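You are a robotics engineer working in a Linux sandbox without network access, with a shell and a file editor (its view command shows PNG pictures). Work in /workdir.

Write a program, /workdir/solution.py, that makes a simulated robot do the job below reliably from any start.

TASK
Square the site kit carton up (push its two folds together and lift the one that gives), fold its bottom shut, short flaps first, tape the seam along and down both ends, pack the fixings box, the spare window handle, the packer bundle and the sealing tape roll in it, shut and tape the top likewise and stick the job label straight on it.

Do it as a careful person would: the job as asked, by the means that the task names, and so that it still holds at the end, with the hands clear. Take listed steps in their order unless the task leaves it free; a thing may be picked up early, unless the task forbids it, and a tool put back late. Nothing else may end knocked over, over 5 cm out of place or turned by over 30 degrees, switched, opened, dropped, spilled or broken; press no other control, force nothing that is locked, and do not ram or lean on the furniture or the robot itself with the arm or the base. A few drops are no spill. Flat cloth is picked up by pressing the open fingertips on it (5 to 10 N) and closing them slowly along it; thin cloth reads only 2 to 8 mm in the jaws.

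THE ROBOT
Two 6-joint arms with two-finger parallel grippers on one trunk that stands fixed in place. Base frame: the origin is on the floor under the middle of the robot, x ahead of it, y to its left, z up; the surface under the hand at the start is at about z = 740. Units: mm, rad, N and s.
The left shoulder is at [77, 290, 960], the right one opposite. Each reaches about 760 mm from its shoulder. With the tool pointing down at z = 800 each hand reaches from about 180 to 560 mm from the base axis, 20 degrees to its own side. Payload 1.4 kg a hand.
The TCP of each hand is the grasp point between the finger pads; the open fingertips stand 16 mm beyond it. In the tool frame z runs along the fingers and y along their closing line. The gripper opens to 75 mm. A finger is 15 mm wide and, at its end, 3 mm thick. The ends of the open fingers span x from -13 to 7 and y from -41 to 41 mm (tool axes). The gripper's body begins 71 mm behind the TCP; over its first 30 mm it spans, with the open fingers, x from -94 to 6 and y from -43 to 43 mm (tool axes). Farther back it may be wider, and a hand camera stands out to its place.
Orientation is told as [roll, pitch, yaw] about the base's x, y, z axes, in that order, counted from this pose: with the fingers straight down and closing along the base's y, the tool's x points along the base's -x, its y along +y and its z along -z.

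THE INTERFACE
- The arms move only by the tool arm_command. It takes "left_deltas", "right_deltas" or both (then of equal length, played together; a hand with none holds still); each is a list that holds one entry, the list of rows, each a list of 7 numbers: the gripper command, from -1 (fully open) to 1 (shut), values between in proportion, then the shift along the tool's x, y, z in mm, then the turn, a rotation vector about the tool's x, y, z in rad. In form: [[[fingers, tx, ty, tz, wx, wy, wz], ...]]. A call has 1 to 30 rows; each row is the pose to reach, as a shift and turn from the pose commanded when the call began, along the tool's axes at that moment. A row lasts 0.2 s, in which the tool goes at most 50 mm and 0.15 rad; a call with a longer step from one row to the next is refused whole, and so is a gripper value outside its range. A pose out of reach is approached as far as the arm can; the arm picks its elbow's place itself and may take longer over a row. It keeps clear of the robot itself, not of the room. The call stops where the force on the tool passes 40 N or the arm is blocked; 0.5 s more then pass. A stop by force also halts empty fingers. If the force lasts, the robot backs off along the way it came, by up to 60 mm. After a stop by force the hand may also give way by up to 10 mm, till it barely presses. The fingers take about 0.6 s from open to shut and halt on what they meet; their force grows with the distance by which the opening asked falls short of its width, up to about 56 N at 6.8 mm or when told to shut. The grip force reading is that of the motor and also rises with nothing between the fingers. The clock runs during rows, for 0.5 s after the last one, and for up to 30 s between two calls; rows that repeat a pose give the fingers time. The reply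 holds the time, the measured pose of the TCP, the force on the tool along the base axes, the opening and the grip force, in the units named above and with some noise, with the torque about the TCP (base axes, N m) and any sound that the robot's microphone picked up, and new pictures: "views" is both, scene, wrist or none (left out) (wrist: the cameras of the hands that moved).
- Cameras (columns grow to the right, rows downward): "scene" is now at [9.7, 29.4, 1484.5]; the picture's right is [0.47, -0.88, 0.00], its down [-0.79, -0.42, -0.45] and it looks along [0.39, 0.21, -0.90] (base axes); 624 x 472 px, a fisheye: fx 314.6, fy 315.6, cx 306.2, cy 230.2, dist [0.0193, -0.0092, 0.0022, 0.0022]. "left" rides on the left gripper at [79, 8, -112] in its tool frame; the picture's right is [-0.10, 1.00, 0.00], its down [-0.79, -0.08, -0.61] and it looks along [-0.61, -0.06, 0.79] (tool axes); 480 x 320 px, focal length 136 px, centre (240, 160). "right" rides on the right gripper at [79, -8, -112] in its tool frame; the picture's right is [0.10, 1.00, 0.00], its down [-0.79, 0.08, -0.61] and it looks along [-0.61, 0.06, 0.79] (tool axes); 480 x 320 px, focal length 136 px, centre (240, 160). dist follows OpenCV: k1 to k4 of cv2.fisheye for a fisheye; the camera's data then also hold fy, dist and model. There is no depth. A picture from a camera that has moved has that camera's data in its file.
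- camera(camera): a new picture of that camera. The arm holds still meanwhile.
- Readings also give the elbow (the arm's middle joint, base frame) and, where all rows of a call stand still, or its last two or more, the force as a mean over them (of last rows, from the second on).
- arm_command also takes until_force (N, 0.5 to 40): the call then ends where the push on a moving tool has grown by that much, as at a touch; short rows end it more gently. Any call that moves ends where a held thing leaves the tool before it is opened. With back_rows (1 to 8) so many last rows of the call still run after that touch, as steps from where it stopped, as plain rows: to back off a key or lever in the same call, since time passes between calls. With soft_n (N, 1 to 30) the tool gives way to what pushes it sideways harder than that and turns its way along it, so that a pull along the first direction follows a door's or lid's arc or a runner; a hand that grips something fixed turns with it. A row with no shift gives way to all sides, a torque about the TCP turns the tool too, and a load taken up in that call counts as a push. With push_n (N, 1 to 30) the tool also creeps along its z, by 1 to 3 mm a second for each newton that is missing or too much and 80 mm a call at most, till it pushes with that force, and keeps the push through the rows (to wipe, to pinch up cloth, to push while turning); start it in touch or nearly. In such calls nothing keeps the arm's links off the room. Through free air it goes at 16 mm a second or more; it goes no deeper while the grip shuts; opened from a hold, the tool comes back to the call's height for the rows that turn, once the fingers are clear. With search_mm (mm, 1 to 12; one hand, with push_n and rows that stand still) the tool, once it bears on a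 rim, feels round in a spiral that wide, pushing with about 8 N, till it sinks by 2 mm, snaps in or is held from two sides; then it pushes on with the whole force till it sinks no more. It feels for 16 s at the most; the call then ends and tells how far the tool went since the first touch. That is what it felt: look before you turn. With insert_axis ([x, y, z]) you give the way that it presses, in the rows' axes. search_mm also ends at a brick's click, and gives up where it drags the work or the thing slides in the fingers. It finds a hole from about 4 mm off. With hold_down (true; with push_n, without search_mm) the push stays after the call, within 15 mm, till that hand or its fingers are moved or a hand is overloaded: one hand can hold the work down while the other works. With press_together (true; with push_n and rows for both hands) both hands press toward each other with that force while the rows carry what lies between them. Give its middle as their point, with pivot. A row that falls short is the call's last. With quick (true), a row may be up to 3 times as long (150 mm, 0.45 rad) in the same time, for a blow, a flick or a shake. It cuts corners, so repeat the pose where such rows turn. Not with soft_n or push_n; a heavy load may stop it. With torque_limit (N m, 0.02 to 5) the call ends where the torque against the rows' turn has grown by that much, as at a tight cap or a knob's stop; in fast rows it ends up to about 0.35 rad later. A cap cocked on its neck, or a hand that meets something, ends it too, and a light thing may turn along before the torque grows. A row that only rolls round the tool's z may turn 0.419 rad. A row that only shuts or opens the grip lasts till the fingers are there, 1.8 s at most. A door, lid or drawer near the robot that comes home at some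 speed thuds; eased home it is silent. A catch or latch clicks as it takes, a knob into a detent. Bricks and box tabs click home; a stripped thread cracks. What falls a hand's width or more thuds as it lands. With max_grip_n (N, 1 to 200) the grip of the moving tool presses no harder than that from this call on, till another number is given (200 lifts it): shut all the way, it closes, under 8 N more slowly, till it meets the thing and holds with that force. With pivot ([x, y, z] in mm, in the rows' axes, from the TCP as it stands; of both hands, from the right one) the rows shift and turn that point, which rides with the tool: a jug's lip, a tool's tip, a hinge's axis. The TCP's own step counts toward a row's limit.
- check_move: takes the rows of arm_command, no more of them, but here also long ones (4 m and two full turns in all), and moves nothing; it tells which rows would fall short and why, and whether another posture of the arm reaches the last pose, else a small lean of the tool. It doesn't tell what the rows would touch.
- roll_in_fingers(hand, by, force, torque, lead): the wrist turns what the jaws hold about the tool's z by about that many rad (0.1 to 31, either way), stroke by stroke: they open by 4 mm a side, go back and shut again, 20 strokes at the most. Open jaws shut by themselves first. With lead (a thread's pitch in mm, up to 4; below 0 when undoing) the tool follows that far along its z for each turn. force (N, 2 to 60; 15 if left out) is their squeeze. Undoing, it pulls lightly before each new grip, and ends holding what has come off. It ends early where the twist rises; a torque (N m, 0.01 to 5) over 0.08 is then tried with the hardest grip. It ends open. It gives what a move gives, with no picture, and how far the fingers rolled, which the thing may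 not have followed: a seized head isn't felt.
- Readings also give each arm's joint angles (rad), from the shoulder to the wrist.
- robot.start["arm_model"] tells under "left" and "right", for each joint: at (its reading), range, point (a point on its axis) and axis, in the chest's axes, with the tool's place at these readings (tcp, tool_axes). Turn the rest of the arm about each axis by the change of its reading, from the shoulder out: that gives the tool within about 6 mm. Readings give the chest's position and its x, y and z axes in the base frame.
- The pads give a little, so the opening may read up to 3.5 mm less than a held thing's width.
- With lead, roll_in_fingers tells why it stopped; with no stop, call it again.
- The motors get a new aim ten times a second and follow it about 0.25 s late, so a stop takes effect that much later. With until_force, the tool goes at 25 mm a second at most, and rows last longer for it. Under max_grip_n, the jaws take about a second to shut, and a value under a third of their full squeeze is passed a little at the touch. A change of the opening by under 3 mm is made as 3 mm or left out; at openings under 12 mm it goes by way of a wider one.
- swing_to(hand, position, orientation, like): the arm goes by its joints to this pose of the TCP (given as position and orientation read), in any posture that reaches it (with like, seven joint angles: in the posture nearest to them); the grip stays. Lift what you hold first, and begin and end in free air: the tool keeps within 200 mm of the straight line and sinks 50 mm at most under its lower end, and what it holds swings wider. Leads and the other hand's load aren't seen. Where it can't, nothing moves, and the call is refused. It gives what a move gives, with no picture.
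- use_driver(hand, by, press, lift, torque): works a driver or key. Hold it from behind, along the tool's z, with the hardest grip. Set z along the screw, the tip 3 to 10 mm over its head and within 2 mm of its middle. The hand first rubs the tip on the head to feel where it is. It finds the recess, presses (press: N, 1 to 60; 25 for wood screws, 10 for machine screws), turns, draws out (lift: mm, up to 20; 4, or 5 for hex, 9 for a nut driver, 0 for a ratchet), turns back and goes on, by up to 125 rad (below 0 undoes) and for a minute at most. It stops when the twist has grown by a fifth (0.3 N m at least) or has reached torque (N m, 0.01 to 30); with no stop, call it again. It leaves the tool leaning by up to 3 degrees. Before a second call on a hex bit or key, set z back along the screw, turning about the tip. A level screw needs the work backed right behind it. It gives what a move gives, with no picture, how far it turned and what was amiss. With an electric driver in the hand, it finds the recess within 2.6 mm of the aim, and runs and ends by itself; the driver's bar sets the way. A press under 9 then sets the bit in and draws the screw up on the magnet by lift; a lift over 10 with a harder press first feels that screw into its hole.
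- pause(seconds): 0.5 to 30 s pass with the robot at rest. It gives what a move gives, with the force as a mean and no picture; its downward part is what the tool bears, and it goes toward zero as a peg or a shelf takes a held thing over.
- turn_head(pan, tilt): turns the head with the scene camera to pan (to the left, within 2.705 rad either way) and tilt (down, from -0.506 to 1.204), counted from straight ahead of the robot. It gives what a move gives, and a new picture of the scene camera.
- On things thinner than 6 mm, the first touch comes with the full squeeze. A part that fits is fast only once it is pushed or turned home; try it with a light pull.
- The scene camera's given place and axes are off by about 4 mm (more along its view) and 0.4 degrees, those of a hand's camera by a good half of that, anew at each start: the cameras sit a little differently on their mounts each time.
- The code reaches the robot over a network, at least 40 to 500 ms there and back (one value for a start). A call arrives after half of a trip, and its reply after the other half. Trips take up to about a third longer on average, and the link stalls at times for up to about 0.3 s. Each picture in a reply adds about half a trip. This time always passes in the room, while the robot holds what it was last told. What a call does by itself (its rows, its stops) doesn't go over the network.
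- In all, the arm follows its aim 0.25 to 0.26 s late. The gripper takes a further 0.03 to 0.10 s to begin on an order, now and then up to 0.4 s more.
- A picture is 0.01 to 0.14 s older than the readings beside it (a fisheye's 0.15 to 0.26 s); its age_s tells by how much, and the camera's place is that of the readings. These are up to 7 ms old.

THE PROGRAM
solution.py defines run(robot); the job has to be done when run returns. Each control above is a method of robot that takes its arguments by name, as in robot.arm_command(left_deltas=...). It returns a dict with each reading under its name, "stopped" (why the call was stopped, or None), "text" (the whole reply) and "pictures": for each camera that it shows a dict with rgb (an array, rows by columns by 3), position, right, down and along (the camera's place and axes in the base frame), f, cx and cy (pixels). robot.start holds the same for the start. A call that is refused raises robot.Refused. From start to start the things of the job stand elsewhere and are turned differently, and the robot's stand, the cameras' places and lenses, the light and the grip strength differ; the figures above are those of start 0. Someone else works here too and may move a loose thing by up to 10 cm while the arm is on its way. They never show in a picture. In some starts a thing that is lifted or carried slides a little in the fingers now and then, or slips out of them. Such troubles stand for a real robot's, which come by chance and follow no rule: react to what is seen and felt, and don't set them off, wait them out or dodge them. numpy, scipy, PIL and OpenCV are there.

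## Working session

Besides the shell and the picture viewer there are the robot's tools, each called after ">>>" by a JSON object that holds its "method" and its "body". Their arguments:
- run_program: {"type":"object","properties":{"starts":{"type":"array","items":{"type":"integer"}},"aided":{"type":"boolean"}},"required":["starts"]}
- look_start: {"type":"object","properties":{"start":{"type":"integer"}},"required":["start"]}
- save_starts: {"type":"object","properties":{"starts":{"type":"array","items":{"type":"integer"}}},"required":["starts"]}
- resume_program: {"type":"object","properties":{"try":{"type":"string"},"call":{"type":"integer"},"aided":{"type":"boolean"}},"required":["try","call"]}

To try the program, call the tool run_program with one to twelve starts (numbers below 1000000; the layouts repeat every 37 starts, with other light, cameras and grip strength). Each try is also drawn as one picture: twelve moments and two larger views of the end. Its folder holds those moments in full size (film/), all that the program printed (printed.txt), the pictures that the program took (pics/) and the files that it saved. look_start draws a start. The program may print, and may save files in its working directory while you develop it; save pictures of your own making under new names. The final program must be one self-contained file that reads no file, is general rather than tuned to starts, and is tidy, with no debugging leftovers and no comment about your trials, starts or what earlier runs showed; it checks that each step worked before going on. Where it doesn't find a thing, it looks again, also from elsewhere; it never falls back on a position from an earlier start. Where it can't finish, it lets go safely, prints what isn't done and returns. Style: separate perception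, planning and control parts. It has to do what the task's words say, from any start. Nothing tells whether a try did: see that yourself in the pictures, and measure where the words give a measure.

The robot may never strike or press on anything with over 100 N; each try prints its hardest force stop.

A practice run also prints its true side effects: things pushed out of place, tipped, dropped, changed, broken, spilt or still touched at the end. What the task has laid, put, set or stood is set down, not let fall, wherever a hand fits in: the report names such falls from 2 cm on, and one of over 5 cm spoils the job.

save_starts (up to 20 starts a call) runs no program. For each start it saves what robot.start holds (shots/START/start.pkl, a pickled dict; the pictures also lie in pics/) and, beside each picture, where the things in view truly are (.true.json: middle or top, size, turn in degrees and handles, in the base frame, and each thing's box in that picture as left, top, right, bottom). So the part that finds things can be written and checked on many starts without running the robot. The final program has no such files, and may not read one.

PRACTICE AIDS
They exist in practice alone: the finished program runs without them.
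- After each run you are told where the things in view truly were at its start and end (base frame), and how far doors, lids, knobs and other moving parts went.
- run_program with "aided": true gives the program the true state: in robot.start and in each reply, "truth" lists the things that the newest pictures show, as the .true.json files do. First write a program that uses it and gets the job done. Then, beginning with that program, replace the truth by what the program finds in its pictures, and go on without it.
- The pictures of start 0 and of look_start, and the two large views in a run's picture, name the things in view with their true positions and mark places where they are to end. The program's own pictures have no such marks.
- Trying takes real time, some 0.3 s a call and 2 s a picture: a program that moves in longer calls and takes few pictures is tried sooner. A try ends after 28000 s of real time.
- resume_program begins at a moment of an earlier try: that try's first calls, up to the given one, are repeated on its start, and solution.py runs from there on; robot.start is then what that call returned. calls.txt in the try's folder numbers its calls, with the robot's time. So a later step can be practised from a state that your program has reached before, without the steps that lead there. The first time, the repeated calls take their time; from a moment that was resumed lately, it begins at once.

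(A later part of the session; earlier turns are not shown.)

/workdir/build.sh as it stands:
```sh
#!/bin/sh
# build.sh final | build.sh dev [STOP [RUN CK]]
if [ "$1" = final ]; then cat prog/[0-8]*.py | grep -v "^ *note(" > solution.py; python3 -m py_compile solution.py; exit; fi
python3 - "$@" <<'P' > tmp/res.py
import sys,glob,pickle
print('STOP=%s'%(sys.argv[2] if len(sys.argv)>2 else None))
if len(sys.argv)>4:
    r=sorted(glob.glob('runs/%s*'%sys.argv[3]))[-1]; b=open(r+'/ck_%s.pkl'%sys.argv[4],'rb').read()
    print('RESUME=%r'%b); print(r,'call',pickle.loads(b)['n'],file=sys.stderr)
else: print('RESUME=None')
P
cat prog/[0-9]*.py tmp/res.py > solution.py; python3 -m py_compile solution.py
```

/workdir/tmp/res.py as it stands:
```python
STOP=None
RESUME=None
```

View /workdir/runs/102_start675/film.png

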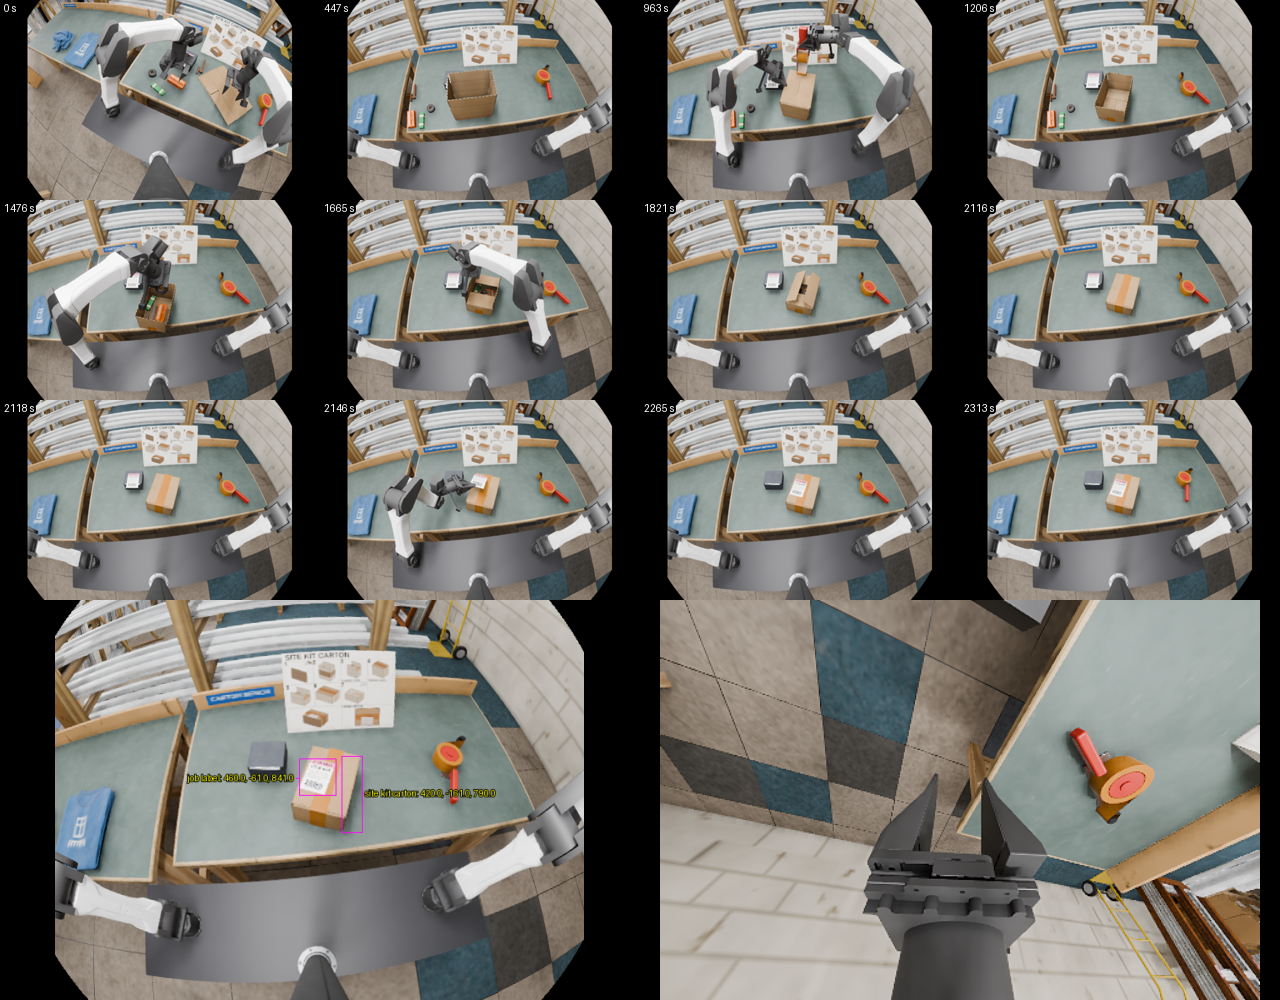

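```bash
cd /workdir; ./build.sh final; cat prog/10_geometry.py prog/20_arm.py; sed -n 1,86p prog/30_things.py; sed -n 125,190p prog/30_things.py
```

```text
# --------------------------------------------------------------------------------------
# Geometry
# --------------------------------------------------------------------------------------

X, Y, UP = np.eye(3)
TOOL_DOWN = np.diag([-1.0, 1.0, -1.0])
CORNERS = np.array(list(itertools.product((-1.0, 1.0), repeat=3)))

Pose = namedtuple("Pose", "p R")
Box = namedtuple("Box", "centre axes half")
Spot = namedtuple("Spot", "x y yaw")  # a place on the bench, yaw in degrees


def sin(degrees):
    return math.sin(math.radians(degrees))


def cos(degrees):
    return math.cos(math.radians(degrees))


def wrap(degrees, period=360.0):
    return (degrees + period / 2) % period - period / 2


def cross(a, b):
    return np.array([a[1] * b[2] - a[2] * b[1], a[2] * b[0] - a[0] * b[2],
                     a[0] * b[1] - a[1] * b[0]])


def unit(v):
    return np.asarray(v, float) / np.linalg.norm(v)


def heading(degrees):
    return np.array([cos(degrees), sin(degrees), 0.0])


def bearing(v):
    return math.degrees(math.atan2(v[1], v[0]))


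def about_z(degrees):
    return np.array([heading(degrees), heading(degrees + 90), UP]).T


def about_x(degrees):
    c, s = cos(degrees), sin(degrees)
    return np.array([[1, 0, 0], [0, c, -s], [0, s, c]])


def about_y(degrees):
    c, s = cos(degrees), sin(degrees)
    return np.array([[c, 0, s], [0, 1, 0], [-s, 0, c]])


def rotation(vector):
    return cv2.Rodrigues(np.asarray(vector, float))[0]


def turn_between(a, b):
    """The rotation vector, in the axes a, that leads to the axes b."""
    return Rotation.from_matrix(a.T @ b).as_rotvec()


def tool_axes(along, closing):
    """Tool axes with the fingers along one vector, closing as near as can be along another."""
    z = unit(along)
    y = unit(closing - np.dot(closing, z) * z)
    return np.array([cross(y, z), y, z]).T


def leaning(x, y):
    """Downwards, tilted by so many degrees towards x and towards y."""
    return unit([sin(x) / cos(x), sin(y) / cos(y), -1.0])


def pose_of(spot, z=TABLE):
    return Pose(np.array([spot.x, spot.y, z]), about_z(spot.yaw))


def spot_of(frame):
    return Spot(frame.p[0], frame.p[1], bearing(frame.R[:, 0]))


def point(frame, *local):
    return frame.p + frame.R @ np.array(local, float)


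def compose(frame, local):
    return Pose(point(frame, *local.p), frame.R @ local.R)


def seen_from(frame, pose):
    return Pose(frame.R.T @ (pose.p - frame.p), frame.R.T @ pose.R)


def raised(pose, height):
    return Pose(pose.p + height * UP, pose.R)


def blend(a, b, t):
    return Pose(a.p + (b.p - a.p) * t, a.R @ rotation(turn_between(a.R, b.R) * t))


def stepped(spot, way, far):
    """The spot moved along a bearing."""
    return Spot(spot.x + far * cos(way), spot.y + far * sin(way), spot.yaw)


def between(a, b, t):
    return Spot(*(np.array(a) + (np.array(b) - np.array(a)) * t))


def apart(a, b):
    return math.hypot(a[0] - b[0], a[1] - b[1])


def near(a, b, distance, turn):
    return apart(a, b) < distance and abs(wrap(a.yaw - b.yaw)) < turn


def block(frame, low, high):
    """The box between two corners that are given in a frame."""
    low, high = np.array(low, float), np.array(high, float)
    return Box(point(frame, *(low + high) / 2), frame.R, np.abs(high - low) / 2)


def corners(box):
    return box.centre + (CORNERS * box.half) @ box.axes.T


def fill(box, radius):
    """Balls (rows of x, y, z, radius) that fill a box."""
    radius = min(radius, max(box.half.min(), 8.0))
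    ways = [np.linspace(-half, half, math.ceil(half / radius) + 1)
            for half in np.maximum(box.half - radius, 0)]
    centres = box.centre + np.array(list(itertools.product(*ways))) @ box.axes.T
    return np.hstack([centres, np.full((len(centres), 1), radius)])


def gap_to_boxes(balls, boxes):
    """The least distance of balls from boxes; below 0 if they overlap."""
    if not len(boxes) or not len(balls):
        return math.inf
    centres, axes, halves = (np.array(part) for part in zip(*boxes))
    out = np.abs((balls[None, :, :3] - centres[:, None]) @ axes) - halves[:, None]
    distance = np.linalg.norm(np.maximum(out, 0), axis=2) + np.minimum(out.max(axis=2), 0)
    return float((distance - balls[:, 3]).min())


def gap_between_balls(a, b):
    return float((cdist(a[:, :3], b[:, :3]) - a[:, 3:] - b[:, 3]).min())


def gap_on_bench(a, b):
    """How far two boxes are apart seen from above, along the edge that parts them best."""
    ways = np.hstack([a.axes, b.axes])[:2].T
    ways = np.array([unit(way) for way in ways if np.linalg.norm(way) > 0.5])
    sa, sb = corners(a)[:, :2] @ ways.T, corners(b)[:, :2] @ ways.T
    return float(np.maximum(sa.min(0) - sb.max(0), sb.min(0) - sa.max(0)).max())


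# --------------------------------------------------------------------------------------
# Model of the robot
# --------------------------------------------------------------------------------------

SIDE = {"left": 1.0, "right": -1.0}
OTHER = {"left": "right", "right": "left"}
LIMITS = np.array([[-2.583, 3.019], [-1.536, 2.059], [0.45, 3.054],
                   [-1.536, 1.536], [0.035, 3.107], [-2.059, 2.059]])
STIFFNESS = np.array([80.0, 80.0, 80.0, 10.0, 10.0, 10.0])  # N m per rad
UPPER_ARM, FOREARM, ELBOW_OFFSET, WRIST_LINK = 264.0, 245.0, 60.0, 74.0
STRAIGHT = math.atan2(ELBOW_OFFSET, FOREARM)  # the elbow's angle in a straight arm
WRIST_TO_TCP = np.array([44.0, 0.0, 166.3])
FINGERTIP = np.array([-3.0, 0.0, 16.0])
WIDE_OPEN = 75.0
FRICTION = np.array([10.0, 22.0, 20.0, 18.0, 14.0, 10.0])  # the joints' dead bands, in mrad


def shoulder(hand):
    return np.array([60.0, 300.0 * SIDE[hand], 960.0])


def inverse(hand, pose):
    """Joint angles for a pose; the elbow's angle passes its limit if the pose is too far off."""
    x, z = pose.R[:, 0], pose.R[:, 2]
    wrist = pose.p - pose.R @ WRIST_TO_TCP - shoulder(hand)
    swing = math.atan2(wrist[1], wrist[0])
    out = np.array([math.cos(swing), math.sin(swing), 0.0])
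    aside = math.asin(max(-1.0, min(1.0, z[1] * out[0] - z[0] * out[1])))
    pitch = math.atan2(-z[2], z @ out)
    if pitch < -2:
        pitch += 2 * math.pi
    r = math.hypot(wrist[0], wrist[1]) - 20.0 - WRIST_LINK * math.cos(pitch)
    h = wrist[2] + WRIST_LINK * math.sin(pitch)
    a, b = UPPER_ARM, math.hypot(FOREARM, ELBOW_OFFSET)
    d = min(max(math.hypot(r, h), 20.0), a + b - 0.01)
    lift = math.atan2(r, h) - math.acos((a * a + d * d - b * b) / (2 * a * d))
    elbow = STRAIGHT + math.pi - math.acos((a * a + b * b - d * d) / (2 * a * b))
    flex = pitch - (lift + elbow - math.pi / 2)
    elbow -= max(0.0, math.hypot(r, h) - d) / 200
    unrolled = -math.sin(pitch) * out - math.cos(pitch) * UP
    roll = math.atan2(cross(unrolled, x) @ z, unrolled @ x)
    s = SIDE[hand]
    return np.array([-s * swing, lift, elbow, flex, math.pi / 2 + s * aside, -s * roll])


def chain(hand, q):
    """The tool's pose, and a point on and the direction of each joint's axis."""
    s = SIDE[hand]
    out = np.array([math.cos(q[0]), -s * math.sin(q[0]), 0.0])
    across = np.array([-out[1], out[0], 0.0])

    def way(pitch):
        return math.cos(pitch) * out - math.sin(pitch) * UP

    fore = q[1] + q[2] - math.pi / 2
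    pitch, aside, roll = fore + q[3], s * (q[4] - math.pi / 2), -s * q[5]
    root = shoulder(hand) + 20.0 * out
    elbow = root + UPPER_ARM * way(q[1] - math.pi / 2)
    flexor = elbow + FOREARM * way(fore) + ELBOW_OFFSET * way(fore - math.pi / 2)
    wrist = flexor + WRIST_LINK * way(pitch)
    z = math.cos(aside) * way(pitch) + math.sin(aside) * across
    unrolled = way(pitch + math.pi / 2)
    x = math.cos(roll) * unrolled + math.sin(roll) * cross(z, unrolled)
    R = np.array([x, cross(z, x), z]).T
    points = np.array([shoulder(hand), root, elbow, flexor, wrist, wrist])
    axes = np.array([-s * UP, across, across, across, -s * unrolled, -s * z])
    return Pose(wrist + R @ WRIST_TO_TCP, R), points, axes


def resting(hand):
    return Pose(np.array([130.0, 570.0 * SIDE[hand], 1010.0]), about_z(75 * SIDE[hand]) @ TOOL_DOWN)


def forward(hand, q):
    return chain(hand, q)[0]


def wrist_reach(hand, q):
    """How far the wrist is from the shoulder's upright axis, at which the arm would flip round."""
    return apart(chain(hand, q)[1][4], shoulder(hand))


def joint_margin(q):
    return float(np.minimum(q - LIMITS[:, 0], LIMITS[:, 1] - q).min())


def ease(q):
    """1 or more if the joints are well within their limits and the arm has some reach to spare."""
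    spare = 64.5 * ((q[2] - STRAIGHT) ** 2 - (LIMITS[2, 0] - STRAIGHT) ** 2)
    return min(joint_margin(q) / 0.15, spare / 12)


def within_limits(q):
    """An elbow that is too straight is bent in such a way that the hand only draws back."""
    bend = max(LIMITS[2, 0] + 0.015 - max(q[2], STRAIGHT), 0.0)
    return np.clip(q - bend / 2 * np.array([0, 1, 0, 1, 0, 0]), LIMITS[:, 0] + 0.015, LIMITS[:, 1] - 0.015)


def reachable(hand, pose):
    """The pose itself, or a near one that keeps inside the joints' limits."""
    q = inverse(hand, pose)
    return pose if joint_margin(q) > 0.01 else forward(hand, within_limits(q))


def give(hand, q, at):
    """How far each joint gives way, per newton along each axis, when the tool pushes at a point."""
    _, points, axes = chain(hand, q)
    return np.cross(axes, at - points) / 1000 / STIFFNESS[:, None]


def droop(hand, q, weight, centre):
    """How far the tool sinks under a weight that acts at a point in its axes."""
    pose = forward(hand, q)
    return np.linalg.norm(forward(hand, q + give(hand, q, point(pose, *centre)) @ (weight * UP)).p - pose.p)


class Calibration(namedtuple("Calibration", "joints shift mount")):
    """What has to be added to an arm's joint readings, to its place and to its camera's pose."""

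    SPREAD = np.array([0.03] * 6 + [6.0, 5.0, 3.0] + [2.0] * 3 + [0.004] * 3)

    @classmethod
    def of(cls, values):
        return cls(values[:6], values[6:9], Pose(values[9:12], rotation(values[12:])))

    def tool(self, hand, q):
        p, R = forward(hand, q + self.joints)
        return Pose(p + self.shift, R)

    def readings(self, hand, pose):
        return inverse(hand, Pose(pose.p - self.shift, pose.R)) - self.joints


FINGER_BALLS = np.array([(-3, 1, 11, 5), (-8, 2, 4, 6), (1, 2, 2, 5), (-13, 3, -8, 9), (-2, 3, -9, 8),
                         (-22, 5, -22, 12), (-6, 5, -23, 11), (-42, 8, -38, 15), (-10, 8, -42, 15),
                         (-70, 8, -56, 14)], float)
PALM_BALLS = np.array([(x, y, -80, 22) for x in (-16, -44, -72) for y in (-21, 21)]
                      + [(-44, 0, z, 31) for z in (-115, -140, -165)]
                      + [(x, 0, -113 - x / 12, 7) for x in range(0, 70, 11)] + [(90, 0, -120, 16)],
                      float)


def hand_balls(opening):
    finger = FINGER_BALLS + [0, opening / 2, 0, 0]
    return np.vstack([finger, finger * [1, -1, 1, 1], PALM_BALLS])


def carried_by(pose, balls):
    return np.hstack([pose.p + balls[:, :3] @ pose.R.T, balls[:, 3:]])


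def arm_balls(hand, q, on_tool):
    """Balls that fill the arm, after those that ride on its tool."""
    pose, (_, root, elbow, flexor, wrist, _), axes = chain(hand, q)
    back, link = SIDE[hand] * axes[4], unit(wrist - flexor)
    offset = cross(unit(flexor - elbow), axes[1])
    balls = [(*wrist + back * d - link * e, r)
             for d, e, r in ((35, 0, 32), (60, 0, 31), (60, 35, 28), (35, 60, 30), (0, 74, 40))]
    balls += [(*elbow + (flexor - elbow) * t + offset * 30 * (1 - t), r)
              for t, r in zip(np.linspace(0, 0.85, 7), (58, 52, 42, 36, 34, 34, 34))]
    balls += [(*root + (elbow - root) * t, r)
              for t, r in zip(np.linspace(0.2, 0.85, 5), (45, 42, 42, 45, 52))]
    return np.vstack([carried_by(pose, on_tool), balls])


BASE = Pose(np.zeros(3), np.eye(3))
TRUNK = [block(BASE, (-80, -420, 860), (160, 420, 895)),
         block(BASE, (-80, -50, 890), (5, 50, 1550)),
         *(block(BASE, (-80, 245 * s, 790), (178, 420 * s, 900)) for s in SIDE.values())]


def gap_to_body(hand, balls):
    """Of an arm's balls from the trunk, and of its hand and wrist from its own shoulder."""
    joint = np.array([[*shoulder(hand) + 18 * X, 68.0]])
    return min(gap_to_boxes(balls[:-10], TRUNK), gap_between_balls(balls[:-12], joint))
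# --------------------------------------------------------------------------------------
# Models of the things
# --------------------------------------------------------------------------------------

Solid = namedtuple("Solid", "colour points")  # convex
Kind = namedtuple("Kind", "name build yaws")  # build(*angles) gives its solids

ANY_WAY, EITHER_END, ROUND, FACING = range(-180, 180, 10), range(-110, 70, 10), (0,), (-6, 0, 6)

LENGTH, WIDTH, HEIGHT, FLAP, CARD = 220.0, 150.0, 96.0, 74.5, 3.5
SHORT_HINGE = 44.0  # above the middle of the walls
FEEDER_HEIGHT = 75.0
LABEL_LENGTH, LABEL_WIDTH = 114.0, 76.0


def prism(colour, outline, low, high):
    return Solid(colour, np.array([(x, y, z) for x, y in outline for z in (low, high)], float))


def cuboid(colour, xs, ys, zs):
    return prism(colour, list(itertools.product(xs, ys)), *zs)


def drum(colour, x, y, radius, zs):
    outline = [(x + radius * cos(a), y + radius * sin(a)) for a in range(0, 360, 20)]
    return prism(colour, outline, *zs)


def rigid(name, yaws, *solids):
    return Kind(name, lambda: solids, yaws)


def folds(angle):
    """The four folds of the lying carton, from the one that stays to the one that gives."""
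    rise = WIDTH * np.array([cos(angle), 0.0, sin(angle)])
    stays, below = np.array([-LENGTH / 2, 0, CARD]), np.array([LENGTH / 2, 0, CARD])
    return stays, stays + rise, below, below + rise


def lying_carton(angle):
    outward = np.array([(-1, 0, -1), (-1, 0, 1), (1, 0, -1), (1, 0, 1)]) * [sin(angle), 0, 1] * CARD
    return [Solid("warm", np.array([fold + (0, end * (HEIGHT / 2 + FLAP), 0)
                                    for fold in folds(angle) + outward for end in (-1, 1)]))]


def flap_axes(end, angle):
    """Along a flap and out of its outer face; the flap stands on the wall that faces `end`."""
    return cos(angle) * UP - sin(angle) * end, cos(angle) * end + sin(angle) * UP


def standing_carton(middle, *angles):
    """Walls with their middle at that height; flaps on the +x, -x, +y and -y wall."""
    solids = [cuboid("warm", (-TO_END, TO_END), (-TO_SIDE, TO_SIDE), (0, middle + HEIGHT / 2))]
    for facing, angle in zip((0, 180, 90, 270), angles):
        end, across = heading(facing), heading(facing + 90)
        out, up, wide = ((LENGTH / 2, SHORT_HINGE, WIDTH / 2 - 2) if facing % 180 == 0
                         else (WIDTH / 2, HEIGHT / 2, LENGTH / 2))
        along, face = flap_axes(end, angle)
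        hinge = out * end + (middle + up) * UP
        solids.append(Solid("warm", hinge + (CORNERS + (1, 0, 1))
                            @ np.array([FLAP / 2 * along, wide * across, CARD / 2 * face])))
    return solids


TO_FLAP_EDGES, TO_SHUT_FACE = HEIGHT / 2 + FLAP + 1.5, HEIGHT / 2 + CARD  # from the walls' middle
TO_END, TO_SIDE = LENGTH / 2 + CARD, WIDTH / 2 + CARD
LYING = Kind("carton", lying_carton, ANY_WAY)
UPSIDE_DOWN = Kind("carton", functools.partial(standing_carton, TO_FLAP_EDGES), EITHER_END)
ON_END = rigid("carton", range(-90, 90, 10),
               cuboid("warm", (-TO_FLAP_EDGES, TO_SHUT_FACE), (-TO_SIDE, TO_SIDE), (0, 2 * TO_END)))
UPRIGHT = Kind("carton", functools.partial(standing_carton, TO_SHUT_FACE), EITHER_END)
WALL_MIDDLE = {UPSIDE_DOWN: TO_FLAP_EDGES, UPRIGHT: TO_SHUT_FACE}
OPEN, SHUT = (0.0,) * 4, (90.0,) * 4

FIXINGS = rigid("fixings box", EITHER_END, cuboid("warm", (-55, 55), (-25, 25), (0, 32)))
HANDLE = rigid("window handle", ANY_WAY,
               cuboid("warm", (-71, -7), (10, 20), (0, 18)),
               cuboid("warm", (-46, -31), (-6, 10), (2, 16)),
               prism("warm", [(-48, -5), (-47, -19), (60, -11), (71, -5), (58, 1)], 0, 18))
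BUNDLE = rigid("packer bundle", EITHER_END, cuboid("green", (-50, 50), (-14.5, 14.5), (0, 24)))
ROLL = rigid("sealing tape roll", ROUND, drum("dark", 0, 0, 27, (0, 20)))
CONTENTS = (FIXINGS, HANDLE, BUNDLE, ROLL)
GUN = rigid("tape gun", ANY_WAY,
            cuboid("red", (-153, -28), (-28, -5), (14, 44)),
            drum("warm", 31.5, 7, 55, (5, 55)),
            drum("dark", 141.5, -50.5, 12, (4, 56)))

    def boxes(self):
        return [block(self.frame, points.min(0), points.max(0))
                for _, points in self.kind.build(*self.angles)]

    def balls(self):
        return np.vstack([fill(box, 25.0) for box in self.boxes()])

    def moved(self, spot):
        return self._replace(spot=spot)


def rim(carton):
    """The frame in the middle of a standing carton, at the height of its long flaps' hinges."""
    return pose_of(carton.spot, TABLE + WALL_MIDDLE[carton.kind] + HEIGHT / 2)


def is_flat(thing):
    return thing.kind is LYING and thing.angles[0] < 12


def is_square(carton):
    return carton.kind is not LYING or carton.angles[0] > 84


def uncreased(carton):
    """The sides whose long flaps still stand straight."""
    return [side for side, angle in zip((1, -1), carton.angles[2:]) if angle < 11]


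def skewed(thing):
    """The lying tube with its walls leaning otherwise under the same top."""
    angles = (45.0, 60.0, 75.0, 90.0, 110.0) if thing.kind is LYING and not is_flat(thing) else ()
    return [Thing(LYING, Spot(*point(thing.frame, WIDTH * (cos(thing.angles[0]) - cos(angle)), 0, 0)[:2],
                              thing.spot.yaw), (angle,)) for angle in angles]


def reshaped(thing):
    """The other shapes that a thing may have taken. The gun may have tumbled. The carton may be
    skewed or toppled, and its long flaps, once creased, may stand otherwise."""
    if thing.kind in GUN_POSES:
        return [Thing(kind, thing.spot) for kind in GUN_POSES if kind is not thing.kind]
    pairs = [*itertools.product(*((0.0, 25.0, 53.0) if angle > 11 else (0.0,) for angle in thing.angles[2:]))]
    pairs += [] if uncreased(thing) else [SHUT[2:]]
    if thing.kind is LYING or thing.kind is UPSIDE_DOWN and max(thing.angles) < 11:
        return [Thing(UPSIDE_DOWN, thing.spot, OPEN),
                *(Thing(LYING, thing.spot, (angle,)) for angle in (2.0, 35.0, 90.0))]
    return [thing._replace(angles=(*thing.angles[:2], *pair)) for pair in pairs if thing.angles]


def open_walls(carton):
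    """The walls of the upright carton with their open flaps, as boxes."""
    top = TO_SHUT_FACE + TO_FLAP_EDGES
    return [block(carton.frame, s * np.array(low), s * np.array(high) + top * UP) for s in (-1, 1)
            for low, high in (((LENGTH / 2, -TO_SIDE, 0), (TO_END, TO_SIDE, 0)),
                              ((-TO_END, WIDTH / 2, 0), (TO_END, TO_SIDE, 0)))]


def overhang(bench, points):
    """How far points lie beyond the bench's green top; below 0 inside it."""
    local = np.abs((points - bench.frame.p) @ bench.frame.R)
    return np.maximum(local[..., 0] - BENCH_DEPTH / 2, local[..., 1] - BENCH_WIDTH / 2)
```

```bash
cd /workdir; ./build.sh final; grep -n "note(\|say(\|open(\|pickle\|truth" solution.py; cp solution.py tmp/final_103.py; md5sum solution.py
```

```text
d28ec1a4cf15e29eea5e5f8031008546  solution.py
```

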